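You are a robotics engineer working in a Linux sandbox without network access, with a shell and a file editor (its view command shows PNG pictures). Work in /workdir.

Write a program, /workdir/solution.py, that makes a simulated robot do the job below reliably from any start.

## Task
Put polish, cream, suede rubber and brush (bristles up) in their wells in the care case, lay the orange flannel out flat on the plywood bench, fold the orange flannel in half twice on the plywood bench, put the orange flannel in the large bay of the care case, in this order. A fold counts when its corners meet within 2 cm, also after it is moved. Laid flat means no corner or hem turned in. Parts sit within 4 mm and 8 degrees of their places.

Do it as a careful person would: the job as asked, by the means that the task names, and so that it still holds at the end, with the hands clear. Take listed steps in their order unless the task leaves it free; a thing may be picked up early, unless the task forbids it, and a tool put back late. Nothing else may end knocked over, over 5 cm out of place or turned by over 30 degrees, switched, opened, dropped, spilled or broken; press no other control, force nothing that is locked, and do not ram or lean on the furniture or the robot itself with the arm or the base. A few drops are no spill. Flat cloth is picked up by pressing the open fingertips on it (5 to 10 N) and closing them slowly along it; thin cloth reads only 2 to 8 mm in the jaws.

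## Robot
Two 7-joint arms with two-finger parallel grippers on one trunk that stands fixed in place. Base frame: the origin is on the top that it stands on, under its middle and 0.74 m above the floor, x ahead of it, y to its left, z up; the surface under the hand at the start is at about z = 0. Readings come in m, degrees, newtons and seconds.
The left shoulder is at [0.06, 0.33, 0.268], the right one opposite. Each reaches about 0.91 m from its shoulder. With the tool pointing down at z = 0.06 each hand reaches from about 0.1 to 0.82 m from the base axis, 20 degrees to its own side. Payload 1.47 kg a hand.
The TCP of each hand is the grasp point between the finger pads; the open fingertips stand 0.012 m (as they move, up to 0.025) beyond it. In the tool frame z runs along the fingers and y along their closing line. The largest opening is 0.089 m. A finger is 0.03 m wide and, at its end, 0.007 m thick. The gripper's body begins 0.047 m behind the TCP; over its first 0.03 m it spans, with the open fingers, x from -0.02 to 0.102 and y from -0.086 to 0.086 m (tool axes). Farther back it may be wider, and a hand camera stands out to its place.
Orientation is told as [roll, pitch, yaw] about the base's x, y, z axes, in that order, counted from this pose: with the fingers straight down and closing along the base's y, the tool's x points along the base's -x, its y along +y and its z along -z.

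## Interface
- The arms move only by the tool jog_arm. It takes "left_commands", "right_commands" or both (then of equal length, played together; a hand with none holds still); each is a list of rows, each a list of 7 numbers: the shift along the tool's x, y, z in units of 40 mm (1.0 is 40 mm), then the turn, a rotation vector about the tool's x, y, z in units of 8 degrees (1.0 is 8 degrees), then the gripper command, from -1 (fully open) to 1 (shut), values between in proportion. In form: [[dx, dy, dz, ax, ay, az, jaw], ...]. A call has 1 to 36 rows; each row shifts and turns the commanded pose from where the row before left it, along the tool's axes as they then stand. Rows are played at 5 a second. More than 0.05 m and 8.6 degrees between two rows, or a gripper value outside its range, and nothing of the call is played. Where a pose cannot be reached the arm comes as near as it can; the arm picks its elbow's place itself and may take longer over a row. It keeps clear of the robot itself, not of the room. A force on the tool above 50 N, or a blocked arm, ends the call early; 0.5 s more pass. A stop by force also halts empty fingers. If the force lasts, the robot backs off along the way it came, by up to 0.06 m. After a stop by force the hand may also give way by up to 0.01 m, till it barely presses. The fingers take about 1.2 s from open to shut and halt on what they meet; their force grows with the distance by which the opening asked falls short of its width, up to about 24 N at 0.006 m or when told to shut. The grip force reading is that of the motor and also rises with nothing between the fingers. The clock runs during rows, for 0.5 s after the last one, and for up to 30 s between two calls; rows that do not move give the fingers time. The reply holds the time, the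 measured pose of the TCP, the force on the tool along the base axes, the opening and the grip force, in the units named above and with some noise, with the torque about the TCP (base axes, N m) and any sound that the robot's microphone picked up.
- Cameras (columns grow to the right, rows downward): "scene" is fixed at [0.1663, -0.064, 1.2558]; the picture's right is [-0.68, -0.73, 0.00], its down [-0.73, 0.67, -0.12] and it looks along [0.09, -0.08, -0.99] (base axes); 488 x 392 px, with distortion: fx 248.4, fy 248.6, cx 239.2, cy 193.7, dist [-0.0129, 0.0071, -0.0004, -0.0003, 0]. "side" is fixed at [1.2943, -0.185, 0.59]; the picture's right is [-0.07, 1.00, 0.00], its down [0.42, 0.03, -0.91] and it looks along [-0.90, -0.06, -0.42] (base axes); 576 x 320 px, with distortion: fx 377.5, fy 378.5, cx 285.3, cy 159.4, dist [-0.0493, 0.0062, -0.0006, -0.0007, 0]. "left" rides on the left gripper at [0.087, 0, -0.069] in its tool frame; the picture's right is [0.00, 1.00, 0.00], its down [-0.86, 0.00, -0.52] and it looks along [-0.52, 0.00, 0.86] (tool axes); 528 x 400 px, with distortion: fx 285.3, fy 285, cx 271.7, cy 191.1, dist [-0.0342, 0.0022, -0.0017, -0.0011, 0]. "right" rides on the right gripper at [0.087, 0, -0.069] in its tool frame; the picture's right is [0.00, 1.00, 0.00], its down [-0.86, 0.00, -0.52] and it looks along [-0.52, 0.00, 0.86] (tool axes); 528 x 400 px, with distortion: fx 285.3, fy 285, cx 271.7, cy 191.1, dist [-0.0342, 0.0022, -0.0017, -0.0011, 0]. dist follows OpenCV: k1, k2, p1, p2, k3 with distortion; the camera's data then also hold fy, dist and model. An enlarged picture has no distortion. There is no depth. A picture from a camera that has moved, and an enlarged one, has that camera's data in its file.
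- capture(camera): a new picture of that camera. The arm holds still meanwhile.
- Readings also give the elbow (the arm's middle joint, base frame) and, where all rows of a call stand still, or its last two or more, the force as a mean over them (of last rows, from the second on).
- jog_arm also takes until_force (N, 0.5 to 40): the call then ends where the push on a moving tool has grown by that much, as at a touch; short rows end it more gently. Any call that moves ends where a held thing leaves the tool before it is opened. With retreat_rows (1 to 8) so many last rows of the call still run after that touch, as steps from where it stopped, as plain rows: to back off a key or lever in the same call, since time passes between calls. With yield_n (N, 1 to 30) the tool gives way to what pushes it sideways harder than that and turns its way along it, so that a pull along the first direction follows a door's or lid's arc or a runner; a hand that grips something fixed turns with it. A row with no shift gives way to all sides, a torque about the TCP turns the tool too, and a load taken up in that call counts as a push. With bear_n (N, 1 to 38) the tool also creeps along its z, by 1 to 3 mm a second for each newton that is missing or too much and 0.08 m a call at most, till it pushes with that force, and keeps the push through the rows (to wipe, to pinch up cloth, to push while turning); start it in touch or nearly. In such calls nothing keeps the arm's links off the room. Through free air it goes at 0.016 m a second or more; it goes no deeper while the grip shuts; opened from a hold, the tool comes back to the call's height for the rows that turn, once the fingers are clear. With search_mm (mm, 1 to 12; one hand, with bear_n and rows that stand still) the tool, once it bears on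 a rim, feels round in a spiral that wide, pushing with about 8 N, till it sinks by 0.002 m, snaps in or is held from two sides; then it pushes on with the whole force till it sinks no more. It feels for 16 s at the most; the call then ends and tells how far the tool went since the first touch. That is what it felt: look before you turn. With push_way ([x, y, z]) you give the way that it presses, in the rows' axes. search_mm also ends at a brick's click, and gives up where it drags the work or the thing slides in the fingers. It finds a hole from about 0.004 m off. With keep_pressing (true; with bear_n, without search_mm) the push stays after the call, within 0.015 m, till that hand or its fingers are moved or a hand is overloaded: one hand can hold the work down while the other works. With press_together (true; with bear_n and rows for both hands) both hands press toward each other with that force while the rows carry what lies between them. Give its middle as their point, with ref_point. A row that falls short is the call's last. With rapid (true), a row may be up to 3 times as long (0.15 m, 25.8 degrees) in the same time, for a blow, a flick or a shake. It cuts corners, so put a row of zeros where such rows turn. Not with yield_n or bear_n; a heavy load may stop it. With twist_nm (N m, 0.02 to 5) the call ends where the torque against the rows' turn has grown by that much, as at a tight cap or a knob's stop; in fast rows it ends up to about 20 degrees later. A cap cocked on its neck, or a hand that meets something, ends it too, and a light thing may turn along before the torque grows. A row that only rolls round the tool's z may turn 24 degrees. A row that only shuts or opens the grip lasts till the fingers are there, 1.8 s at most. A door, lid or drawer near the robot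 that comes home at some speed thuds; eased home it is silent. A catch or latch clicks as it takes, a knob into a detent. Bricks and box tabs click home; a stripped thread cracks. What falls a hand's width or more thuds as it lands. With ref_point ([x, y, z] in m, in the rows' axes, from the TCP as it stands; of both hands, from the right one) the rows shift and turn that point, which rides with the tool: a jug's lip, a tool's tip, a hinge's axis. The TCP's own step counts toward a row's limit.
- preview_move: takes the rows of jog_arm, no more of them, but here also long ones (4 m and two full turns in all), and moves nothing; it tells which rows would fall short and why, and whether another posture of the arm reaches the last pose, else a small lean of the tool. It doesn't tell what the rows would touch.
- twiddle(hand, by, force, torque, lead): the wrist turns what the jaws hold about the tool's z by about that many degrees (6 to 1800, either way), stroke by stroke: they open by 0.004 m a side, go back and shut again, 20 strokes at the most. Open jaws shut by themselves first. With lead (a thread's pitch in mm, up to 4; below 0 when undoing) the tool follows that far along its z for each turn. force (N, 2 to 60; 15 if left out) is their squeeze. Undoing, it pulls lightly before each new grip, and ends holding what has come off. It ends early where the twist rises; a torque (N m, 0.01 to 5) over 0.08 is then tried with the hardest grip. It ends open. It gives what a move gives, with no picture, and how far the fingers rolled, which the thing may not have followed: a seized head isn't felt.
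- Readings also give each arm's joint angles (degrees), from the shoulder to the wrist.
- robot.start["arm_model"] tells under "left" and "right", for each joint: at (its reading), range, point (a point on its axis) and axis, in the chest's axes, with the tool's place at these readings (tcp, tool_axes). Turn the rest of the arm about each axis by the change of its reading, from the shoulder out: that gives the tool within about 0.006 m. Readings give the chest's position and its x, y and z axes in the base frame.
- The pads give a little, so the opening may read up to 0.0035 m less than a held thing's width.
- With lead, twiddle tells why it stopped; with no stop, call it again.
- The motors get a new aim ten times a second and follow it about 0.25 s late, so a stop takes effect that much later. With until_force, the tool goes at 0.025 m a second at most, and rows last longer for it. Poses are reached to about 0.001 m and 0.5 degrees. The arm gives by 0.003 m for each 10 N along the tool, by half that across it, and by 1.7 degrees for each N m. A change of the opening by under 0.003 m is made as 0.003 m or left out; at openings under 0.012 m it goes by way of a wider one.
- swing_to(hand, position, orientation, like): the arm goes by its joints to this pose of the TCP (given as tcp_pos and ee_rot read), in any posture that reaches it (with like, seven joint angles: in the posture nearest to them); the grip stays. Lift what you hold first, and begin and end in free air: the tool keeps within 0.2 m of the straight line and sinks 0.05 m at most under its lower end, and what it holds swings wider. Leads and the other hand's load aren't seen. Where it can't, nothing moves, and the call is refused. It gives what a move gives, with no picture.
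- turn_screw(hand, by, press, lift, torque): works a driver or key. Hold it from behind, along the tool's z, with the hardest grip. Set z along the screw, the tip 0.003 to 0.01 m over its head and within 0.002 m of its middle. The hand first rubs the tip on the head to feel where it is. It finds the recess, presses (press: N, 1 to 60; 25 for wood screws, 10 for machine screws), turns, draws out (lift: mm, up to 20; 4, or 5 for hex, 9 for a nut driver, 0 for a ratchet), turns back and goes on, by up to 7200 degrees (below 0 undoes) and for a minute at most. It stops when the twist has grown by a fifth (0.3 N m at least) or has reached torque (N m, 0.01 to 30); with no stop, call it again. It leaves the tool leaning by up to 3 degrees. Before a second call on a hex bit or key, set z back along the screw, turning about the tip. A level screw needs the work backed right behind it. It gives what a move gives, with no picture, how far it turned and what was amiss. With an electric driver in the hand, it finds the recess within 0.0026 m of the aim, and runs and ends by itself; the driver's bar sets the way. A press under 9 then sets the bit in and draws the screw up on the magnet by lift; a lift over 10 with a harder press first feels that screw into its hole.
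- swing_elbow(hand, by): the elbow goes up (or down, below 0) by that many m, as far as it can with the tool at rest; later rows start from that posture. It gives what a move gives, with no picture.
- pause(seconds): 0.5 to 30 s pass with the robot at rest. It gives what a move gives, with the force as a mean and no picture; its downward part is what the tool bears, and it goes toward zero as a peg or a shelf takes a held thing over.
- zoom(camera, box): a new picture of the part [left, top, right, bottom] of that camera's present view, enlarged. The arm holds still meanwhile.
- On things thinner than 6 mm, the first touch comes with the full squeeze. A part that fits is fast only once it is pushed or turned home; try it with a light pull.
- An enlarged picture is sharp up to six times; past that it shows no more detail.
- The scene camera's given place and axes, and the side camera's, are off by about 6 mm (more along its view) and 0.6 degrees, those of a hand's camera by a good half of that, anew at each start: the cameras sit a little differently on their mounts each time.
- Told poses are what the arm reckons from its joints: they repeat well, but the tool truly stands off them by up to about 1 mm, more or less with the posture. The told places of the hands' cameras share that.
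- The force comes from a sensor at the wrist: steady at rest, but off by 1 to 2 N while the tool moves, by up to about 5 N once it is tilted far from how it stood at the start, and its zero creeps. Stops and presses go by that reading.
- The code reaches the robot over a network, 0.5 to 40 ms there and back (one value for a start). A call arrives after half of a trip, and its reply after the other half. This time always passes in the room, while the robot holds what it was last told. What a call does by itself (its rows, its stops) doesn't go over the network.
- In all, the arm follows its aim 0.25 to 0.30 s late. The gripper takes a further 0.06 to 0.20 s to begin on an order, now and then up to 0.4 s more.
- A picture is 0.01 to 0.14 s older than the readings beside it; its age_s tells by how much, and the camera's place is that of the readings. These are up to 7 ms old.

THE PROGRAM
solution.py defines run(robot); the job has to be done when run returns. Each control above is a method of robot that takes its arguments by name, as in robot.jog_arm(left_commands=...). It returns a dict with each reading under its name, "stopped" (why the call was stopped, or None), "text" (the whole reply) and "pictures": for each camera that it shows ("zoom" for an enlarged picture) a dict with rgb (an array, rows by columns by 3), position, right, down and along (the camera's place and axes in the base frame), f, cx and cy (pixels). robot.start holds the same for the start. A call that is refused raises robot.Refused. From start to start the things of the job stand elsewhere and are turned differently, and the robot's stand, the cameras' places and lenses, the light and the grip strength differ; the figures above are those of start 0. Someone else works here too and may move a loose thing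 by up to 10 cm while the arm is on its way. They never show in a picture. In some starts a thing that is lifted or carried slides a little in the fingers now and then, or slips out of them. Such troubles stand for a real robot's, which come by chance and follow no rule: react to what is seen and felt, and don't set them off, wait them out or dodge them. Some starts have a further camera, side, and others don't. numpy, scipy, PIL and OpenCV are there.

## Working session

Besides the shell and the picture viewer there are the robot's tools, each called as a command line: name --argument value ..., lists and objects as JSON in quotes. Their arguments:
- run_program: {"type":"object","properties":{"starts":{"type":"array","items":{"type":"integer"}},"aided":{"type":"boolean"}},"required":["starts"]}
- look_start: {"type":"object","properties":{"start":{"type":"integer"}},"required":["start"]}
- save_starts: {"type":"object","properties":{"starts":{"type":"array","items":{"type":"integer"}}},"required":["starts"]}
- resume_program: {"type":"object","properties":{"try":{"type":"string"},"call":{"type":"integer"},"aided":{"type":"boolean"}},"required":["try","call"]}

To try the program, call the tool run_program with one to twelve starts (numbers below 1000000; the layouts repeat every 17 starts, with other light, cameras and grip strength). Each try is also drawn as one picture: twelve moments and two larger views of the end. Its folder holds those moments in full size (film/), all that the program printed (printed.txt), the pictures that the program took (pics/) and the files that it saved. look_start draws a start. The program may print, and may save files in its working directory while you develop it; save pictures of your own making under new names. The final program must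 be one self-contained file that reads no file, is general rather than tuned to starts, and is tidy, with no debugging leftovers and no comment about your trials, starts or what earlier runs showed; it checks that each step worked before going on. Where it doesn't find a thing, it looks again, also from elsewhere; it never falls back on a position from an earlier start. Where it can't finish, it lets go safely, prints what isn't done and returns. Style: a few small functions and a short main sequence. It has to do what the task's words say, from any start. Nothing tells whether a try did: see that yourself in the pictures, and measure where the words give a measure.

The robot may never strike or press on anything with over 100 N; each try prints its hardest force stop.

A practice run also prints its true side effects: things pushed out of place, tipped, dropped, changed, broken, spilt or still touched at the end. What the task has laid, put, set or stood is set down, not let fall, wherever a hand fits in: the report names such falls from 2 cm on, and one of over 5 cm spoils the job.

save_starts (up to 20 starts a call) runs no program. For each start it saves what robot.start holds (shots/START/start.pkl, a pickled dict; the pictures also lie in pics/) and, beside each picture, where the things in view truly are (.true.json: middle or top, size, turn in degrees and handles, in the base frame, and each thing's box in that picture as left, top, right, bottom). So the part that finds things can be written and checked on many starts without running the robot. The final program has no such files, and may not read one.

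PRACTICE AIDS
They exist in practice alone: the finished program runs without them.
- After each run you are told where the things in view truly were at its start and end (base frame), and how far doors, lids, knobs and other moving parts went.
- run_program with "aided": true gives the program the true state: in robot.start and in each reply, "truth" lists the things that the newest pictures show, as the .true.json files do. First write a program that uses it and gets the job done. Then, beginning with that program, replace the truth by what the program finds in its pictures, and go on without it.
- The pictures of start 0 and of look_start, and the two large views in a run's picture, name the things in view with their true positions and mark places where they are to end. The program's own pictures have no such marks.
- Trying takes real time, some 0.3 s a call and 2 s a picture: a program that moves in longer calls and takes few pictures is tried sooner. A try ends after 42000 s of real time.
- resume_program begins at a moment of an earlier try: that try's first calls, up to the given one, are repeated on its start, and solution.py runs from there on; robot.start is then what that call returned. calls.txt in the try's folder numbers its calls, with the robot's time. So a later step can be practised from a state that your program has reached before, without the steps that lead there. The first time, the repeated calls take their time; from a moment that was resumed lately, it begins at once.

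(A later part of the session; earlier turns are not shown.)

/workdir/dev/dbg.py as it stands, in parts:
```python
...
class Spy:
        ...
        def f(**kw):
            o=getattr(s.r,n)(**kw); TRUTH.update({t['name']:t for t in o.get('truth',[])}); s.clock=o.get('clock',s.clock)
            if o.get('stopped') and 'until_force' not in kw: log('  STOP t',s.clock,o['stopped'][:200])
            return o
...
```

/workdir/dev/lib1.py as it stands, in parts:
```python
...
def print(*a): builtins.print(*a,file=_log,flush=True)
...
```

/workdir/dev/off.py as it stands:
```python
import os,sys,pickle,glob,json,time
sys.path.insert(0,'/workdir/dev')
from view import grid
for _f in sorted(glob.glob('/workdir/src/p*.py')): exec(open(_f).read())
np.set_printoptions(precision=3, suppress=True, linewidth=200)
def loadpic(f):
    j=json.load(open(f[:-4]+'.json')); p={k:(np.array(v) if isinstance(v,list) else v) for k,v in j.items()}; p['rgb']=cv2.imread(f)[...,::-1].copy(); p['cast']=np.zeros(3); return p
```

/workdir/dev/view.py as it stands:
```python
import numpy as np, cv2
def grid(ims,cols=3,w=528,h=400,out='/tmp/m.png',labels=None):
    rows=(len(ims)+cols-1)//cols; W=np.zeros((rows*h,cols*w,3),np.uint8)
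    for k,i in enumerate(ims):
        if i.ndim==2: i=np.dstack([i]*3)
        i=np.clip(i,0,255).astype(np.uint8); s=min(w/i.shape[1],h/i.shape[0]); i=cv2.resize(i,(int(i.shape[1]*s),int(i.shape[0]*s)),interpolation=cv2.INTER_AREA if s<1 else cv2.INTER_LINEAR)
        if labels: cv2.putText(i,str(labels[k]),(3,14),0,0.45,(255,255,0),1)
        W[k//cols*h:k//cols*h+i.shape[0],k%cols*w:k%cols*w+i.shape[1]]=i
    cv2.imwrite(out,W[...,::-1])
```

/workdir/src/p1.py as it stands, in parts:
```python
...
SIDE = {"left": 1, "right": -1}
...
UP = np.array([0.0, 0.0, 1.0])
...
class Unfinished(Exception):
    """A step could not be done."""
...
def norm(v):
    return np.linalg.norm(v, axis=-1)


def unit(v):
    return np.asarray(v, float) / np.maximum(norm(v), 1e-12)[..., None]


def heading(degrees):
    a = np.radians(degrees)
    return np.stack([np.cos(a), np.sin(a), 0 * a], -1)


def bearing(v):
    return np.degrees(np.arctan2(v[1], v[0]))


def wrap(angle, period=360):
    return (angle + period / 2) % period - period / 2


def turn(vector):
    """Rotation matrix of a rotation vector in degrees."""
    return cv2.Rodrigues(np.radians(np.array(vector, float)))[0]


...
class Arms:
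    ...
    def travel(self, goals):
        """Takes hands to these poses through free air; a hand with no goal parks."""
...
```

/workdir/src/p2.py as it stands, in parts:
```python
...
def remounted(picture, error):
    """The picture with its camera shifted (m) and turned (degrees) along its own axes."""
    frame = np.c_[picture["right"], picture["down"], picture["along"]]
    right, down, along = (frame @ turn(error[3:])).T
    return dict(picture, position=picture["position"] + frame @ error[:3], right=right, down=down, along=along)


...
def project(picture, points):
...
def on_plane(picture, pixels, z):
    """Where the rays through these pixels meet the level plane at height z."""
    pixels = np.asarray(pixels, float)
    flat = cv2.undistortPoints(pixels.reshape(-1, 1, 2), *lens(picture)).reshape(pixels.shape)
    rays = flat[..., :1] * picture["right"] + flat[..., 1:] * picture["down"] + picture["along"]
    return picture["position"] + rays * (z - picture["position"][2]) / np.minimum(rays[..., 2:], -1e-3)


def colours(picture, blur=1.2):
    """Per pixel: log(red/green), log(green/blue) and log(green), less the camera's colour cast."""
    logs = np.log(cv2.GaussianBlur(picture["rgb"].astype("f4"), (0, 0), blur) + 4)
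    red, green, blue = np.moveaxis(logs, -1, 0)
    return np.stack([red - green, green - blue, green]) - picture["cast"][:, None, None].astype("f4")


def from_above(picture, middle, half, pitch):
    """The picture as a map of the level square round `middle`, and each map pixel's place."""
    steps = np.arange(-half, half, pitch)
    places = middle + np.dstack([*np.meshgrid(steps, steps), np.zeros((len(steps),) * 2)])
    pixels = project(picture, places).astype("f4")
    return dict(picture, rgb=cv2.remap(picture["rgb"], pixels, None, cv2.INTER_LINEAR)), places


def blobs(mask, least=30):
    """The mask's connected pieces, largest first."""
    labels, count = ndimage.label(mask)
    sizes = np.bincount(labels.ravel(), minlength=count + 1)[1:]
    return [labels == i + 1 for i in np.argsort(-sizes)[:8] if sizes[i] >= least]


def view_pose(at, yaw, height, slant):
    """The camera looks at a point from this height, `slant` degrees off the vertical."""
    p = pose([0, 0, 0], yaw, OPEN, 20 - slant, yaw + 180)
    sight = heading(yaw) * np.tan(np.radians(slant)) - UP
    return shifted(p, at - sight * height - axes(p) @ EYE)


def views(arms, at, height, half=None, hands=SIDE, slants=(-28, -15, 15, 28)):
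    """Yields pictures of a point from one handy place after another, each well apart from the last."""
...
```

View /tmp/m.png

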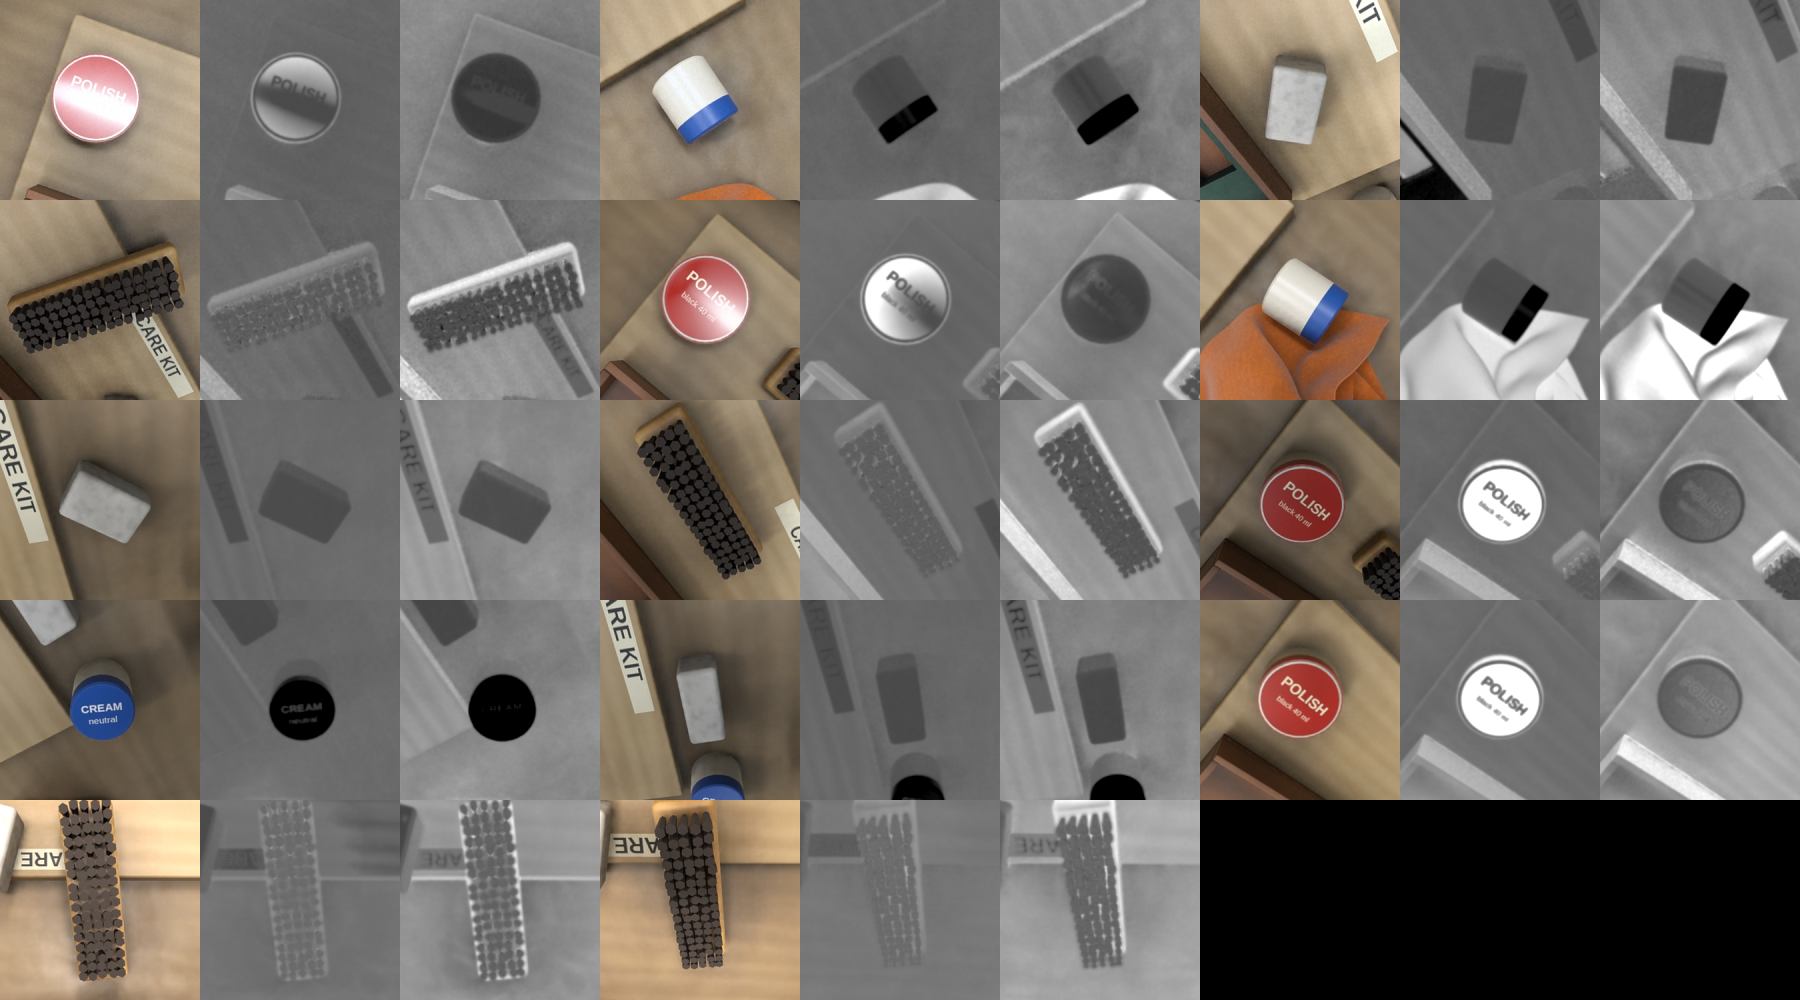

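```bash
cd /workdir; cat > src/p3.py <<'E'
# ---------------------------------------------------------------- the case

BOARD_TOP, CASE_FLOOR, INSERT_TOP = 0.012, 0.017, 0.027
INSERT_COLOUR = np.array([-0.26, 0.08])
INSERT_SIZE = np.array([0.196, 0.142])
# Places in the case's own frame: from the insert's middle, y away from the large bay.
WELLS = {"polish": [0.060, -0.032], "cream": [0.060, 0.034], "rubber": [-0.0705, 0], "brush": [-0.008, 0]}
BAY = [0, -0.173]
SEARCH_SPOTS = np.array([[.36, -.1, 0], [.2, 0, 0], [.3, -.3, 0], [.35, .2, 0], [.2, -.15, 0], [.48, -.2, 0],
                         [.35, -.48, 0], [.4, .36, 0], [.1, .12, 0], [.1, -.14, 0]])


def in_case(case, xy, z):
    """A point of the case, which is given as (x, y, yaw), in the base frame."""
    return [case[0], case[1], z] + turn(case[2] * UP) @ [xy[0], xy[1], 0]


def insert_in(picture, middle, half, pitch):
    """The case's (x, y, yaw) by its green insert, with the insert's mask and map; None if not in view."""
    plan, places = from_above(picture, np.r_[middle[:2], INSERT_TOP], half, pitch)
    rg, gb, light = colours(plan)
    for green in blobs(ndimage.binary_opening((rg < -0.09) & (gb > -0.08) & (gb < 0.3), iterations=2)):
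        centre, size, yaw = cv2.minAreaRect(places[green][:, :2].astype("f4") * 1000)
        if np.abs(np.sort(size)[::-1] / 1000 - INSERT_SIZE).max() < 0.016:
            return np.r_[np.array(centre) / 1000, wrap(yaw + 90 * (size[0] < size[1]), 180)], green, plan, places
    return None


def wells_in(picture, case):
    """The pixel of each empty well's middle, at half its depth."""
    found = insert_in(picture, case, 0.15, 0.0005)
    if not found:
        return {}
    case, green, _, places = found
    middles = [places[hole].mean(0) for hole in blobs(ndimage.binary_fill_holes(green) & ~green, 3000)]
    return {name: project(picture, middle) for name, xy in WELLS.items() for middle in middles
            if norm(middle - in_case(case, xy, INSERT_TOP)) < 0.012}


def find_case(arms, guess=None, hands=SIDE):
    """Looks for the case, then measures it from straight above its insert."""
    for spot in [None] * (guess is not None) + list(SEARCH_SPOTS):
        if spot is not None:
            picture = next(views(arms, spot, 0.33), None)
            found = picture and insert_in(picture, spot, 0.35, 0.002)
            if not found:
                continue
            guess = found[0]
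        middle = np.r_[guess[:2], INSERT_TOP]
        for picture in itertools.islice(views(arms, middle, 0.26, 0.11, hands, slants=(0,)), 2):
            found = insert_in(picture, middle, 0.15, 0.0005)
            if found:
                return found[0]
    raise Unfinished("the care case was not found")


def mount_error(sightings):
    """The camera's error on its mount that makes all its sightings of the wells agree."""
    depth = (CASE_FLOOR + INSERT_TOP) / 2

    def misfit(error):
        places = np.array([on_plane(remounted(picture, error), pixels, depth) for picture, pixels in sightings])
        return np.r_[(places - places.mean(0)).ravel() / 0.0003, error[:3] / 0.003, error[3:] / 0.3]

    fit = least_squares(misfit, np.zeros(6), x_scale=[0.001] * 3 + [0.1] * 3)
    return fit.x if np.abs(fit.fun[:-6]).max() < 5 else None


def calibrate(arms, hand, case):
    """Learns a hand camera's colour cast and mounting error from views of the empty wells."""
    for _ in range(3):
        middle, sightings = np.r_[case[:2], INSERT_TOP], []
        for yaw, height, slant in ((30, 0.2, 18), (110, 0.28, 0), (205, 0.2, 12)):
            arms.travel({hand: view_pose(middle, yaw * SIDE[hand], height, slant)})
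            picture = arms.picture(hand, middle, 0.13)
            wells = wells_in(picture, case)
            if len(wells) == len(WELLS):
                sightings.append((picture, np.array(list(wells.values()))))
        error = mount_error(sightings) if len(sightings) == 3 else None
        if error is not None:
            _, green, plan, _ = insert_in(sightings[1][0], case, 0.15, 0.001)
            arms.cast[hand] = np.r_[np.median(colours(plan)[:2, green], 1) - INSERT_COLOUR, 0]
            arms.mount[hand] = error
            return case
        case = find_case(arms, case)
    raise Unfinished("the four empty wells were not found")


# ---------------------------------------------------------------- seeing the parts

SIZES = {"polish": np.array([0.054, 0.054, 0.025]), "cream": np.array([0.040, 0.040, 0.042]),
         "rubber": np.array([0.050, 0.032, 0.024]), "brush": np.array([0.114, 0.034, 0.032])}
LIDS = {"polish": (0.0255, 0.0, 0.010), "cream": (0.020, 0.0115, 0.0115)}  # radius, least and most depth seen
BLOCKS = {"rubber": ([0, 0, 0], [0.0485, 0.0305, 0.0235]), "brush": ([0, 0, 0.008], [0.108, 0.030, 0.016])}
STANCES = {"polish": [[0, 0, 0]], "cream": [[0, 0, 0], [0, 90, 0]],
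           "rubber": [[0, 0, 0], [90, 0, 0], [0, 90, 0]], "brush": [[0, 0, 0]]}
CORNERS = np.array(list(itertools.product((-0.5, 0.5), repeat=3)))
RING = heading(np.arange(0, 360, 7.5))
COMPASS = RING[::2, :2]


def part_mask(name, picture):
    """Pixels of the polish's and the cream's lid, the rubber's lit faces or the brush's bristles."""
    rg, gb, light = colours(picture)
    light = light - np.median(light)
    mask = {"polish": (rg - 2 * gb > 0.13) & (rg > 0.15),
            "cream": (rg + gb < -0.3) & (gb < -0.15),
            "rubber": (np.abs(rg) < 0.08) & (np.abs(gb) < 0.045) & (light > -0.1),
            "brush": (light < -0.35) & (np.abs(rg - 0.06) < 0.17) & (np.abs(gb - 0.04) < 0.15)}[name]
    millimetre = picture["f"] * 0.001 / picture["position"][2]
    close, clear = {"polish": (1, 2), "cream": (1, 1), "rubber": (1, 5), "brush": (4, 9)}[name]
    for operation, size in ((cv2.MORPH_CLOSE, close), (cv2.MORPH_OPEN, clear)):
        disc = cv2.getStructuringElement(cv2.MORPH_ELLIPSE, (int(size * millimetre) | 1,) * 2)
        mask = cv2.morphologyEx(mask.astype("u1"), operation, disc)
    return mask > 0


def outlines(name, picture):
    """(pixel hull, rough place) of each patch in the picture that may be this part."""
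    found, length = [], SIZES[name].max()
    patches = blobs(part_mask(name, picture), 40)
    hulls = [cv2.convexHull(np.argwhere(patch)[:, ::-1].astype("f4"))[:, 0] for patch in patches]
    places = [on_plane(picture, hull, 0.035) for hull in hulls]
    for own in places:
        near = [i for i, other in enumerate(places) if other is own or name in LIDS
                and norm(other[:, None] - own).max() < 1.2 * length]
        hull = np.concatenate([hulls[i] for i in near])
        centre, size, _ = cv2.minAreaRect(on_plane(picture, hull, 0.035)[:, :2].astype("f4"))
        inside = (hull > 1).all() and (hull < np.array(picture["rgb"].shape[1::-1]) - 2).all()
        if inside and 0.6 * length < max(size) < 1.4 * length and 0.007 < min(size) < 1.9 * SIZES[name][1]:
            found.append((hull, np.r_[centre, 0.03]))
    return found


def model_points(name, middle, frame, eye):
    """Points that the part's patch surely covers, and points that it surely lies within."""
    if name in BLOCKS:
        offset, size = BLOCKS[name]
        points = middle + (offset + CORNERS * size) @ frame.T
        return points[np.argsort(points[:, 2])[4:]], points
    radius, least, most = LIDS[name]
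    top, spokes = middle + frame[:, 2] * SIZES[name][2] / 2, RING @ frame.T
    rim = top + radius * spokes
    facing = spokes @ (eye - top) > radius
    seen = np.r_[rim[facing | ((eye - top) @ frame[:, 2] > 0)], rim[facing] - least * frame[:, 2]]
    return (seen if len(seen) else rim), np.r_[rim, rim - most * frame[:, 2]]


def outline_misfit(name, middle, frame, sightings):
    """How far (mm), in each direction of each picture, the patch's edge is from the model's."""
    misfits = []
    for picture, hull in sightings:
        least, most = [(project(picture, points) @ COMPASS.T).max(0)
                       for points in model_points(name, middle, frame, picture["position"])]
        edge = (hull @ COMPASS.T).max(0)
        off = edge - 0.9 * np.clip(edge, least, np.maximum(least, most)) - 0.1 * least
        off *= 1000 * (middle - picture["position"]) @ picture["along"] / picture["f"]
        misfits.append(off - 0.7 * np.clip(np.median(off), -1, 1))
    return np.concatenate(misfits)


def fit_pose(name, middle, frame, sightings, free=slice(6)):
    """Refines a pose over the chosen ones of x, y, yaw, z, roll and pitch: (middle, frame, mean misfit)."""
    def moved(values):
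        change = np.zeros(6)
        change[free] = values
        return middle + change[[0, 1, 3]] / 1000, turn(change[[4, 5, 2]]) @ frame

    def misfit(values):
        return np.r_[outline_misfit(name, *moved(values + 0), sightings), 0.002 * values]

    fit = least_squares(misfit, np.zeros(6)[free], loss="soft_l1", f_scale=0.4, max_nfev=25, ftol=1e-3)
    return (*moved(fit.x), np.abs(fit.fun).mean())


def tilt(axis):
    return np.degrees(np.arccos(np.clip(axis[2], -1, 1)))


def fit_part(name, near, sightings):
    """The part's best pose in any stance, set level on the surface under it where that fits as well."""
    yaws = range(0, 360, 60) if name == "cream" else range(0, 180, 60)
    frames = [turn(yaw * UP) @ turn(stance) for stance in STANCES[name]
              for yaw in (yaws if name in BLOCKS or any(stance) else [0])]
    middle, frame, misfit = min((fit_pose(name, near, frame, sightings) for frame in frames), key=lambda f: f[2])
    standing = np.argmax(np.abs(frame[2]))
    if name in LIDS and standing < 2:
        return middle, frame, misfit
    axis = frame[:, standing] * np.sign(frame[2, standing])
    level = turn(unit(np.cross(axis, UP)) * tilt(axis)) @ frame
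    heights = np.array([0, BOARD_TOP, CASE_FLOOR, INSERT_TOP]) + SIZES[name][standing] / 2
    height = heights[np.argmin(np.abs(heights - middle[2]))]
    flat = fit_pose(name, np.r_[middle[:2], height], level, sightings, slice(3))
    return flat if flat[2] < misfit + 0.15 else (middle, frame, misfit)


E
cat > /tmp/a.py <<'E'
exec(open('/workdir/dev/off.py').read())
N={'red polish tin':'polish','blue cream jar':'cream','grey suede rubber':'rubber','shoe brush':'brush'}
ims=[]; out={n:[] for n in N.values()}
for s in (0,1,2,4,6,7,8,11,12,13,15,16):
    D,T=pickle.load(open(f'runs/010_start{s}/survey.pkl','rb')); case=np.array(T['wooden care case']['centre'])+[0,.1,0]; case[2]=0
    mount={};cast={};txt=''
    for h in SIDE:
        S=[(d[2],np.array(list(wells_in(d[2],case).values()))) for d in D if d[0]=='well' and d[1]==h]
        mount[h]=mount_error(S); _,green,plan,_=insert_in(S[1][0],case,.15,.001); cast[h]=np.r_[np.median(colours(plan)[:2,green],1)-INSERT_COLOUR,0]
        p=remounted(S[1][0],mount[h]); c=insert_in(p,case,.15,.0005)[0]; W=on_plane(p,S[1][1],.022)
        txt+=f" {h} rect {((c-case)*[1e3,1e3,1]).round(1)} wells {((W[:,:2]-case[:2]-list(WELLS.values())).mean(0)*1e3).round(1)}"
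    print(s,txt,[bool(insert_in(d[2],np.array([.3,0]),.35,.002)) for d in D if d[0]=='wide'])
    D=[(d[0],d[1],dict(remounted(d[2],mount[d[1]]),cast=cast[d[1]]),*d[3:]) for d in D]; pickle.dump((D,T),open(f'/tmp/cal{s}.pkl','wb'))
E
python3 /tmp/a.py
cat > dev/tp.py <<'E'
exec(open('/workdir/dev/off.py').read())
N={'red polish tin':'polish','blue cream jar':'cream','grey suede rubber':'rubber','shoe brush':'brush'}
ims=[]
for tn,n in N.items():
  if len(sys.argv)>1 and n not in sys.argv: continue
  for s in (0,1,2,4,6,7,8,11,12,13,15,16):
    D,T=pickle.load(open(f'/tmp/cal{s}.pkl','rb')); t=T[tn]; c=np.array(t['centre']); S=[]
    P=[d[2] for d in D if d[0]==tn]
    if any(norm((p['position']-c)[:2])>0.13 for p in P): continue
    for p in P:
        O=[o for o in outlines(n,p) if norm((o[1]-c)[:2])<0.03]
        if O: S.append((p,O[0][0]))
        else: im=p['rgb'].copy(); im[part_mask(n,p)]//=2; ims.append(im)
    if len(S)<2: print(n,s,'missing'); continue
    t0=time.time(); m,f,e=fit_part(n,c+[.004,-.003,.005],S)
    print(n,s,((m-c)*1e3).round(1),'yaw %.1f'%(wrap(bearing(f[:,0])-t['yaw'],180) if n in BLOCKS else bearing(f[:,2])),'tilt %.0f/%d misfit %.2f t %.1f'%(tilt(f[:,2]),t['tilt'],e,time.time()-t0))
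    if e>0.35 or norm(m-c)>0.002:
        for p,hull in S:
            im=p['rgb'].copy(); cv2.polylines(im,[cv2.convexHull(hull.astype(np.int32))],True,(0,255,0),1)
            for q in project(p,model_points(n,m,f,p['position'])[0]): cv2.circle(im,tuple(q.astype(int)),2,(255,255,0),-1)
            ims.append(im[40:360,104:424])
if ims: grid(ims[:32],8,230,230)
E
python3 dev/tp.py
```

```text
Traceback (most recent call last):
  File "/tmp/a.py", line 9, in <module>
    mount[h]=mount_error(S); _,green,plan,_=insert_in(S[1][0],case,.15,.001); cast[h]=np.r_[np.median(colours(plan)[:2,green],1)-INSERT_COLOUR,0]
             ~~~~~~~~~~~^^^
  File "<string>", line 65, in mount_error
  File "<string>", line 62, in misfit
ValueError: setting an array element with a sequence. The requested array has an inhomogeneous shape after 1 dimensions. The detected shape was (3,) + inhomogeneous part.
Traceback (most recent call last):
  File "/workdir/dev/tp.py", line 7, in <module>
    D,T=pickle.load(open(f'/tmp/cal{s}.pkl','rb')); t=T[tn]; c=np.array(t['centre']); S=[]
                    ~~~~^^^^^^^^^^^^^^^^^^^^^^^^^
FileNotFoundError: [Errno 2] No such file or directory: '/tmp/cal0.pkl'
```

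```bash
cd /workdir; cat > /tmp/b.py <<'E'
exec(open('/workdir/dev/off.py').read())
ims=[]
for s in (0,1,2,4,6,7,8,11,12,13,15,16):
    D,T=pickle.load(open(f'runs/010_start{s}/survey.pkl','rb')); case=np.array(T['wooden care case']['centre'])+[0,.1,0]; case[2]=0
    for d in D:
        if d[0]=='well' and len(wells_in(d[2],case))<4:
            plan,_=from_above(d[2],np.r_[case[:2],INSERT_TOP],.15,.0005); rg,gb,l=colours(plan); print(s,d[1],list(wells_in(d[2],case)))
            ims+=[plan['rgb'],((rg<-.09)&(gb>-.08)&(gb<.3))*255]
grid(ims[:12],6,260,260)
E
python3 /tmp/b.py | head -20
```

```text
0 left ['polish', 'cream', 'brush']
0 left ['polish', 'rubber', 'brush']
0 right ['polish', 'cream', 'brush']
0 right ['cream', 'rubber', 'brush']
1 left ['polish', 'cream', 'brush']
1 left ['polish', 'rubber', 'brush']
1 right ['polish', 'cream', 'brush']
1 right ['cream', 'rubber', 'brush']
2 left ['polish', 'cream', 'brush']
2 left ['polish', 'rubber', 'brush']
2 right ['polish', 'cream', 'brush']
2 right ['cream', 'rubber', 'brush']
4 left ['polish', 'cream', 'brush']
4 left ['polish', 'rubber', 'brush']
4 right ['polish', 'cream', 'brush']
4 right ['cream', 'rubber', 'brush']
6 left ['polish', 'cream', 'brush']
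6 left ['polish', 'rubber', 'brush']
6 right ['polish', 'cream', 'brush']
6 right ['cream', 'rubber', 'brush']
```

View /tmp/m.png

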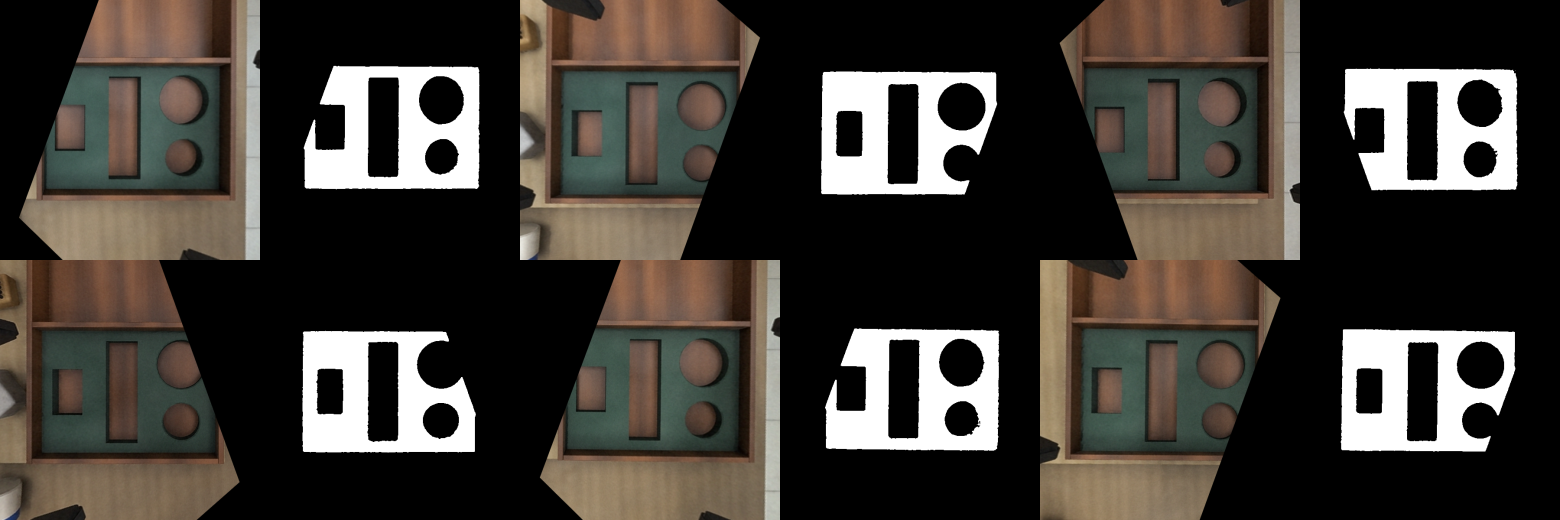

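```bash
cd /workdir; python3 - <<'E'
s=open('src/p3.py').read()
s=s.replace("""    case, green, _, places = found
    middles = [places[hole].mean(0) for hole in blobs(ndimage.binary_fill_holes(green) & ~green, 3000)]
""","""    case, green, plan, places = found
    red, leaf, _ = np.moveaxis(cv2.GaussianBlur(plan["rgb"].astype("f4"), (0, 0), 1.2), -1, 0)
    floors = ndimage.binary_fill_holes(green) & ~green & (red > np.median(leaf[green]) * 0.9)
    middles = [places[floor].mean(0) for floor in blobs(floors, 3000)]
""")
a=s.index("def mount_error"); b=s.index("# ---------------------------------------------------------------- seeing")
s=s[:a]+'''def mount_error(sightings):
    """The camera's error on its mount that makes its sightings of the wells agree, or None."""
    depth = (CASE_FLOOR + INSERT_TOP) / 2

    def misfit(error):
        places = [np.array([on_plane(remounted(picture, error), wells[name], depth)
                            for picture, wells in sightings if name in wells]) for name in WELLS]
        spread = np.concatenate([seen - seen.mean(0) for seen in places if len(seen)])
        return np.r_[spread.ravel() / 0.0003, error[:3] / 0.003, error[3:] / 0.3]

    if min(len(wells) for _, wells in sightings) < 3:
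        return None
    fit = least_squares(misfit, np.zeros(6), x_scale=[0.001] * 3 + [0.1] * 3)
    return fit.x if np.abs(fit.fun).max() < 5 else None


def calibrate(arms, hand, case):
    """Learns a hand camera's colour cast and mounting error from views of the empty wells."""
    for _ in range(3):
        middle, sightings = np.r_[case[:2], INSERT_TOP], []
        for yaw, height, slant in ((30, 0.24, 18), (110, 0.2, 0), (205, 0.24, 12)):
            arms.travel({hand: view_pose(middle, yaw * SIDE[hand], height, slant)})
            picture = arms.picture(hand, middle, 0.15)
            sightings.append((picture, wells_in(picture, case)))
        error = mount_error(sightings)
        if error is not None:
            _, green, plan, _ = insert_in(picture, case, 0.15, 0.0005)
            arms.cast[hand] = np.r_[np.median(colours(plan)[:2, green], 1) - INSERT_COLOUR, 0]
            arms.mount[hand] = error
            return
        case = find_case(arms, case)
    raise Unfinished("the empty wells were not found")


'''+s[b:]
open('src/p3.py','w').write(s)
s=open('/tmp/a.py').read().replace("np.array(list(wells_in(d[2],case).values()))","wells_in(d[2],case)").replace("on_plane(p,S[1][1],.022)","on_plane(p,np.array(list(S[1][1].values())),.022)")
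open('/tmp/a.py','w').write(s)
E
python3 /tmp/a.py; python3 dev/tp.py
```

```text
0  left rect [ 0.  -0.3  0. ] wells [-0.5  0.4] right rect [-0.8  0.   0. ] wells [-1.2  0.7] [False, False]
polish 0 [ 1.1  0.3 -0.5] yaw 106.0 tilt 0/0 misfit 0.45 t 0.0Traceback (most recent call last):
  File "/tmp/a.py", line 10, in <module>
    p=remounted(S[1][0],mount[h]); c=insert_in(p,case,.15,.0005)[0]; W=on_plane(p,np.array(list(S[1][1].values())),.022)
  File "<string>", line 10, in remounted
TypeError: 'NoneType' object is not subscriptable
Traceback (most recent call last):
  File "/workdir/dev/tp.py", line 7, in <module>
    D,T=pickle.load(open(f'/tmp/cal{s}.pkl','rb')); t=T[tn]; c=np.array(t['centre']); S=[]
                    ~~~~^^^^^^^^^^^^^^^^^^^^^^^^^
FileNotFoundError: [Errno 2] No such file or directory: '/tmp/cal1.pkl'
```

```bash
cd /workdir; cat > /tmp/b.py <<'E'
exec(open('/workdir/dev/off.py').read())
ims=[]
for s in (1,2):
    D,T=pickle.load(open(f'runs/010_start{s}/survey.pkl','rb')); case=np.array(T['wooden care case']['centre'])+[0,.1,0]; case[2]=0
    for d in D[:4]:
        if d[0]=='well':
            _,green,plan,places=insert_in(d[2],case,.15,.0005); red,leaf,_=np.moveaxis(cv2.GaussianBlur(plan["rgb"].astype("f4"),(0,0),1.2),-1,0)
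            holes=ndimage.binary_fill_holes(green)&~green; print(np.median(red[green]),np.median(leaf[green]),np.percentile(red[holes],[5,20,50]))
            ims+=[plan['rgb'],holes*100+(holes&(red>np.median(leaf[green])*.9))*155]
        else:
            plan,_=from_above(d[2],np.r_[.3,0,INSERT_TOP],.35,.002); rg,gb,l=colours(plan); ims+=[plan['rgb'],((rg<-.09)&(gb>-.08)&(gb<.3))*255]
grid(ims,8,230,230)
E
python3 /tmp/b.py | head -20
```

```text
60.970947 78.63223 [ 32.137  76.473 104.801]
64.781555 83.45451 [ 59.321  87.512 112.803]
58.803635 75.76684 [ 45.59   75.819 100.094]
55.976585 73.05983 [32.203 71.122 96.78 ]
60.65111 78.677246 [ 54.989  80.84  104.913]
56.34496 73.353615 [44.302 72.837 96.865]
```

View /tmp/m.png

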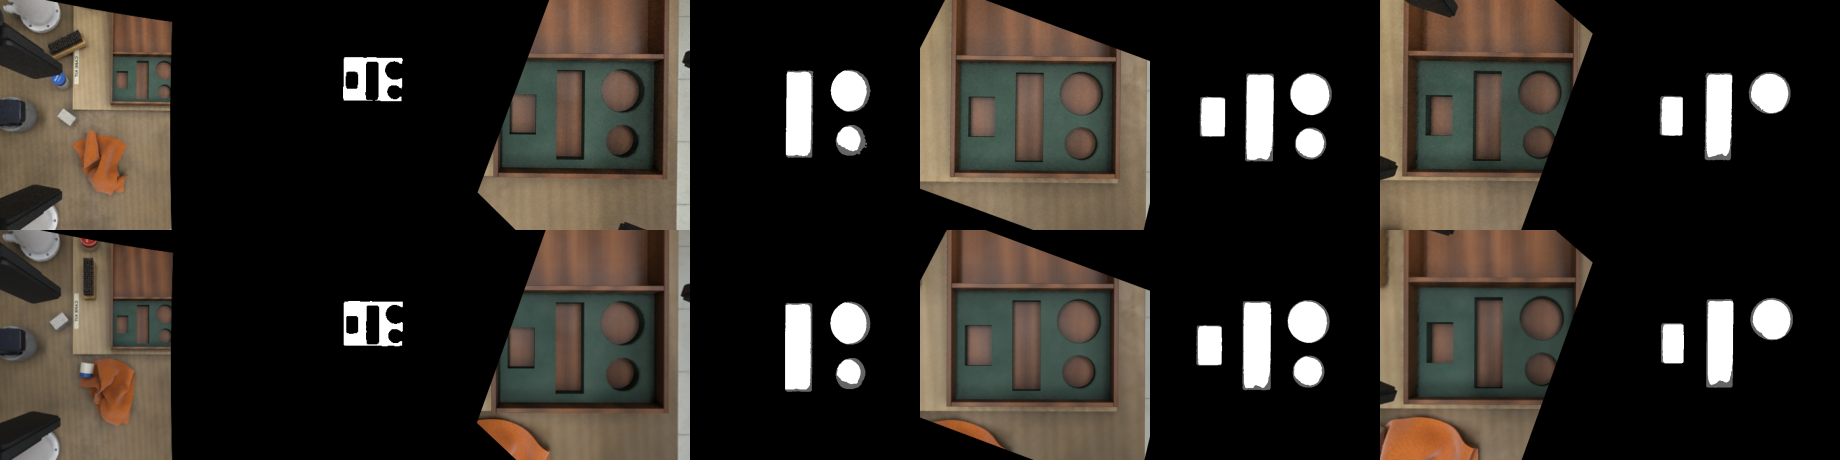

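```bash
cd /workdir; python3 - <<'E'
s=open('src/p3.py').read()
a=s.index("def insert_in"); b=s.index("def mount_error")
s=s[:a]+'''def insert_in(picture, middle, half=0.15, pitch=0.0005):
    """The largest green patch round a point: its mask, and the map's colours and places."""
    plan, places = from_above(picture, np.r_[middle[:2], INSERT_TOP], half, pitch)
    rg, gb, _ = colour = colours(plan)
    green = blobs(ndimage.binary_opening((rg < -0.09) & (gb > -0.08) & (gb < 0.3), iterations=2), 0.003 / pitch**2)
    return green[0] if green else np.zeros(rg.shape, bool), colour, places


def wells_in(picture, case):
    """The pixel of each empty well's middle, at half its depth."""
    green, colour, places = insert_in(picture, case)
    floors = blobs(ndimage.binary_fill_holes(green) & (colour[0] > 0.03), 3000)
    middles = [places[floor].mean(0) for floor in floors]
    return {name: project(picture, middle) for name, xy in WELLS.items() for middle in middles
            if norm(middle - in_case(case, xy, INSERT_TOP)) < 0.012}


def case_near(arms, guess, hands):
    """Measures the case's (x, y, yaw) from straight above its insert; None if it is not there."""
    for _ in range(3):
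        picture = next(views(arms, np.r_[guess[:2], INSERT_TOP], 0.26, 0.13, hands, slants=(0,)), None)
        green, _, places = insert_in(picture, guess) if picture else (np.zeros(1), 0, 0)
        if not green.any():
            return None
        centre, size, yaw = cv2.minAreaRect(places[green][:, :2].astype("f4") * 1000)
        case = np.r_[np.array(centre) / 1000, wrap(yaw + 90 * (size[0] < size[1]), 180)]
        if norm(case[:2] - guess[:2]) < 0.02 and np.abs(np.sort(size)[::-1] / 1000 - INSERT_SIZE).max() < 0.012:
            return case
        guess = case
    return None


def find_case(arms, guess=None, hands=SIDE):
    case = None if guess is None else case_near(arms, guess, hands)
    for spot in SEARCH_SPOTS:
        if case is not None:
            return case
        for picture in itertools.islice(views(arms, spot, 0.3), 1):
            green, _, places = insert_in(picture, spot, 0.3, 0.002)
            case = case_near(arms, places[green].mean(0), hands) if green.any() else None
    raise Unfinished("the care case was not found")


'''+s[b:]
s=s.replace("""            _, green, plan, _ = insert_in(picture, case, 0.15, 0.0005)
            arms.cast[hand] = np.r_[np.median(colours(plan)[:2, green], 1) - INSERT_COLOUR, 0]""","""            green, colour, _ = insert_in(picture, case)
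            arms.cast[hand] = np.r_[np.median(colour[:2, green], 1) - INSERT_COLOUR, 0]""")
open('src/p3.py','w').write(s)
E
cat > /tmp/a.py <<'E'
exec(open('/workdir/dev/off.py').read())
for s in (0,1,2,4,6,7,8,11,12,13,15,16):
    D,T=pickle.load(open(f'runs/010_start{s}/survey.pkl','rb')); case=np.array(T['wooden care case']['centre'])+[0,.1,0]; case[2]=0
    mount={};cast={};txt=''
    for h in SIDE:
        S=[(d[2],wells_in(d[2],case)) for d in D if d[0]=='well' and d[1]==h]
        mount[h]=mount_error(S); green,col,_=insert_in(S[1][0],case); cast[h]=np.r_[np.median(col[:2,green],1)-INSERT_COLOUR,0]
        p=remounted(S[1][0],mount[h]); green,col,pl=insert_in(p,case); c,size,yaw=cv2.minAreaRect(pl[green][:,:2].astype('f4')*1000); W=on_plane(p,np.array(list(S[1][1].values())),.022)
        txt+=f" {h} rect {(c-case[:2]*1e3).round(1)} {np.round(size)} {wrap(yaw,90):.1f} wells {((W[:,:2]-case[:2]-list(WELLS.values())).mean(0)*1e3).round(1)}"
    print(s,txt)
    D=[(d[0],d[1],dict(remounted(d[2],mount[d[1]]),cast=cast[d[1]]),*d[3:]) for d in D]; pickle.dump((D,T),open(f'/tmp/cal{s}.pkl','wb'))
E
python3 /tmp/a.py; python3 dev/tp.py
```

```text
0  left rect [0.3 0.1] [199. 140.] 0.3 wells [0.1 0.7] right rect [-0.5  0.5] [198. 139.] 0.0 wells [-0.6  0.9]
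1  left rect [ 0.  -0.1] [198. 139.] 0.7 wells [-0.2  0.7] right rect [-0.  -0.3] [198. 140.] 0.3 wells [-0.3  0.2]
2  left rect [ 0.7 -0.2] [198. 139.] 0.2 wells [0.5 0.4] right rect [ 0.4 -1.5] [197. 139.] 0.2 wells [ 0. -1.]
4  left rect [-0.1 -0.5] [198. 140.] 0.2 wells [-0.3 -0. ] right rect [ 0.  -0.5] [136. 194.] 0.0 wells [-0.4 -0.1]
6  left rect [ 0.  -0.5] [138. 196.] 0.0 wells [-0.3 -0.2] right rect [ 0.8 -0.5] [140. 198.] 0.0 wells [ 0.2 -0.1]
7  left rect [-0.6 -0.3] [139. 198.] -0.3 wells [-0.6  0.2] right rect [ 0.  -0.5] [140. 199.] 0.0 wells [-0.4 -0.1]
8  left rect [-0.  0.] [196. 138.] 0.0 wells [-0.1  0.4] right rect [0.5 0. ] [140. 199.] 0.0 wells [0.4 0.3]
11  left rect [ 0.2 -0.2] [141. 201.] 0.0 wells [0.2 0.2] right rect [ 0.8 -0.5] [139. 198.] -0.2 wells [0.5 0.1]
12  left rect [-0.2 -0.9] [138. 196.] -0.4 wells [-0.5 -0.4] right rect [ 0.5 -0.5] [138. 196.] 0.0 wells [0.1 0.1]
13  left rect [-0.2  0.8] [138. 196.] 0.0 wells [-0.3  0.9] right rect [-0.2  0. ] [139. 198.] 0.0 wells [-0.1  0.3]
15  left rect [ 0.2 -0.5] [140. 198.] 0.0 wells [0.1 0. ] right rect [1.  0.2] [140. 198.] 0.0 wells [0.5 0.7]
16  left rect [ 0.1 -0.7] [139. 199.] -0.2 wells [-0.  -0.2] right rect [0.5 0.5] [140. 199.] 0.0 wells [0.3 0.7]
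polish 0 [-0.1  0.8 -0.5] yaw 106.3 tilt 0/0 misfit 0.41 t 0.0
polish 1 [-0.1  0.7 -0.5] yaw -156.7 tilt 0/0 misfit 0.40 t 0.0
polish 2 [-0.3 -0.2 -0.5] yaw -97.4 tilt 0/0 misfit 0.41 t 0.0
polish 4 [-0.4 -0.2 -0.5] yaw -96.7 tilt 0/0 misfit 0.26 t 0.1
polish 6 [-1.6 -0.2  0.8] yaw -88.5 tilt 7/0 misfit 0.32 t 0.0
polish 7 [ 0.5 -0.6 -0.5] yaw -116.0 tilt 0/0 misfit 0.54 t 0.0
polish 8 [-0.4  0.4 -0.5] yaw 89.8 tilt 0/0 misfit 0.29 t 0.0
polish 11 [-0.4 -0.1  2.9] yaw 163.9 tilt 2/0 misfit 0.43 t 0.0
polish 12 [-1.   0.1 -0.5] yaw -108.9 tilt 0/0 misfit 0.35 t 0.0
polish 13 [-0.1  2.3  0.5] yaw -100.6 tilt 15/0 misfit 0.31 t 0.1
polish 15 [-0.8 -0.  -0.5] yaw 109.4 tilt 0/0 misfit 0.26 t 0.0
polish 16 [-1.1 -0.  -0.5] yaw -66.9 tilt 0/0 misfit 0.34 t 0.0
cream 0 [0.  0.8 1. ] yaw 94.1 tilt 88/90 misfit 0.37 t 0.3
cream 1 [-0.6 -0.   0. ] yaw 151.7 tilt 0/0 misfit 0.39 t 0.3
cream 2 [-0.1 -0.5  1.8] yaw 96.0 tilt 92/89 misfit 0.50 t 0.3
cream 6 [-0.4 -0.1  0. ] yaw 51.7 tilt 0/0 misfit 0.24 t 0.3
cream 7 [ 0.  -0.   1.8] yaw -176.6 tilt 90/90 misfit 0.43 t 0.3
cream 11 [ 0.2 -0.1  0. ] yaw -176.3 tilt 0/0 misfit 0.23 t 0.3
cream 12 [ 0.2 -0.5  0.6] yaw 177.4 tilt 25/22 misfit 0.22 t 0.3
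cream 15 [-0.2  0.6  0. ] yaw -118.0 tilt 0/0 misfit 0.22 t 0.3
cream 16 [-0.5  0.5  0. ] yaw 1.4 tilt 0/0 misfit 0.25 t 0.3
rubber 0 [-0.2  0.5 -2. ] yaw 0.8 tilt 4/0 misfit 0.27 t 0.2
rubber 1 [-0.7  0.2  0. ] yaw 0.8 tilt 0/0 misfit 0.44 t 0.3
rubber 2 [-0.1  0.   0. ] yaw 0.1 tilt 0/0 misfit 0.45 t 0.3
rubber 6 [-0.1 -0.4 -2.7] yaw 0.0 tilt 88/90 misfit 0.34 t 0.2
rubber 7 [-0.4  0.3 -2. ] yaw 0.5 tilt 3/0 misfit 0.23 t 0.3
rubber 8 [ 0.2  0.1 -9. ] yaw -0.7 tilt 0/22 misfit 0.38 t 0.3
rubber 11 [ 0.4 -0.7 -2.9] yaw 1.0 tilt 4/0 misfit 0.37 t 0.3
rubber 12 [-0.  -0.7 -2.8] yaw -0.3 tilt 2/0 misfit 0.35 t 0.3
rubber 15 [ 0.6  0.9 -3. ] yaw -0.0 tilt 22/20 misfit 0.37 t 0.3
rubber 16 [-0.4  0.2 -2.7] yaw 0.0 tilt 1/0 misfit 0.26 t 0.3
brush 0 [ 0.7  0.7 -5.8] yaw 0.6 tilt 9/0 misfit 1.74 t 0.1
brush 1 [ -2.6  -0.2 -17. ] yaw 0.3 tilt 8/10 misfit 1.06 t 0.1
brush 2 [ 1.6  2.4 -7.4] yaw -1.5 tilt 5/0 misfit 1.60 t 0.1
brush 4 [ 2.   2.1 -7.6] yaw -1.5 tilt 8/0 misfit 1.58 t 0.1
brush 6 [ 3.1  4.2 -4.3] yaw -3.6 tilt 9/0 misfit 1.83 t 0.1
brush 7 [-3.8  2.9 -6.2] yaw 1.5 tilt 10/0 misfit 1.77 t 0.1
brush 8 [ 2.8  4.4 -4.2] yaw -3.6 tilt 9/0 misfit 1.77 t 0.1
brush 11 [ 2.3  1.6 -4.5] yaw -1.1 tilt 10/0 misfit 1.26 t 0.1
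brush 12 [  1.9   2.9 -12.6] yaw 2.2 tilt 9/0 misfit 1.71 t 0.1
brush 13 [-1.3  0.1 -6.6] yaw -0.2 tilt 8/10 misfit 1.51 t 0.1
brush 15 [ 2.5  2.5 -8. ] yaw -1.5 tilt 11/0 misfit 1.73 t 0.1
brush 16 [ 0.4  1.  -7.9] yaw -0.0 tilt 8/12 misfit 1.53 t 0.1
```

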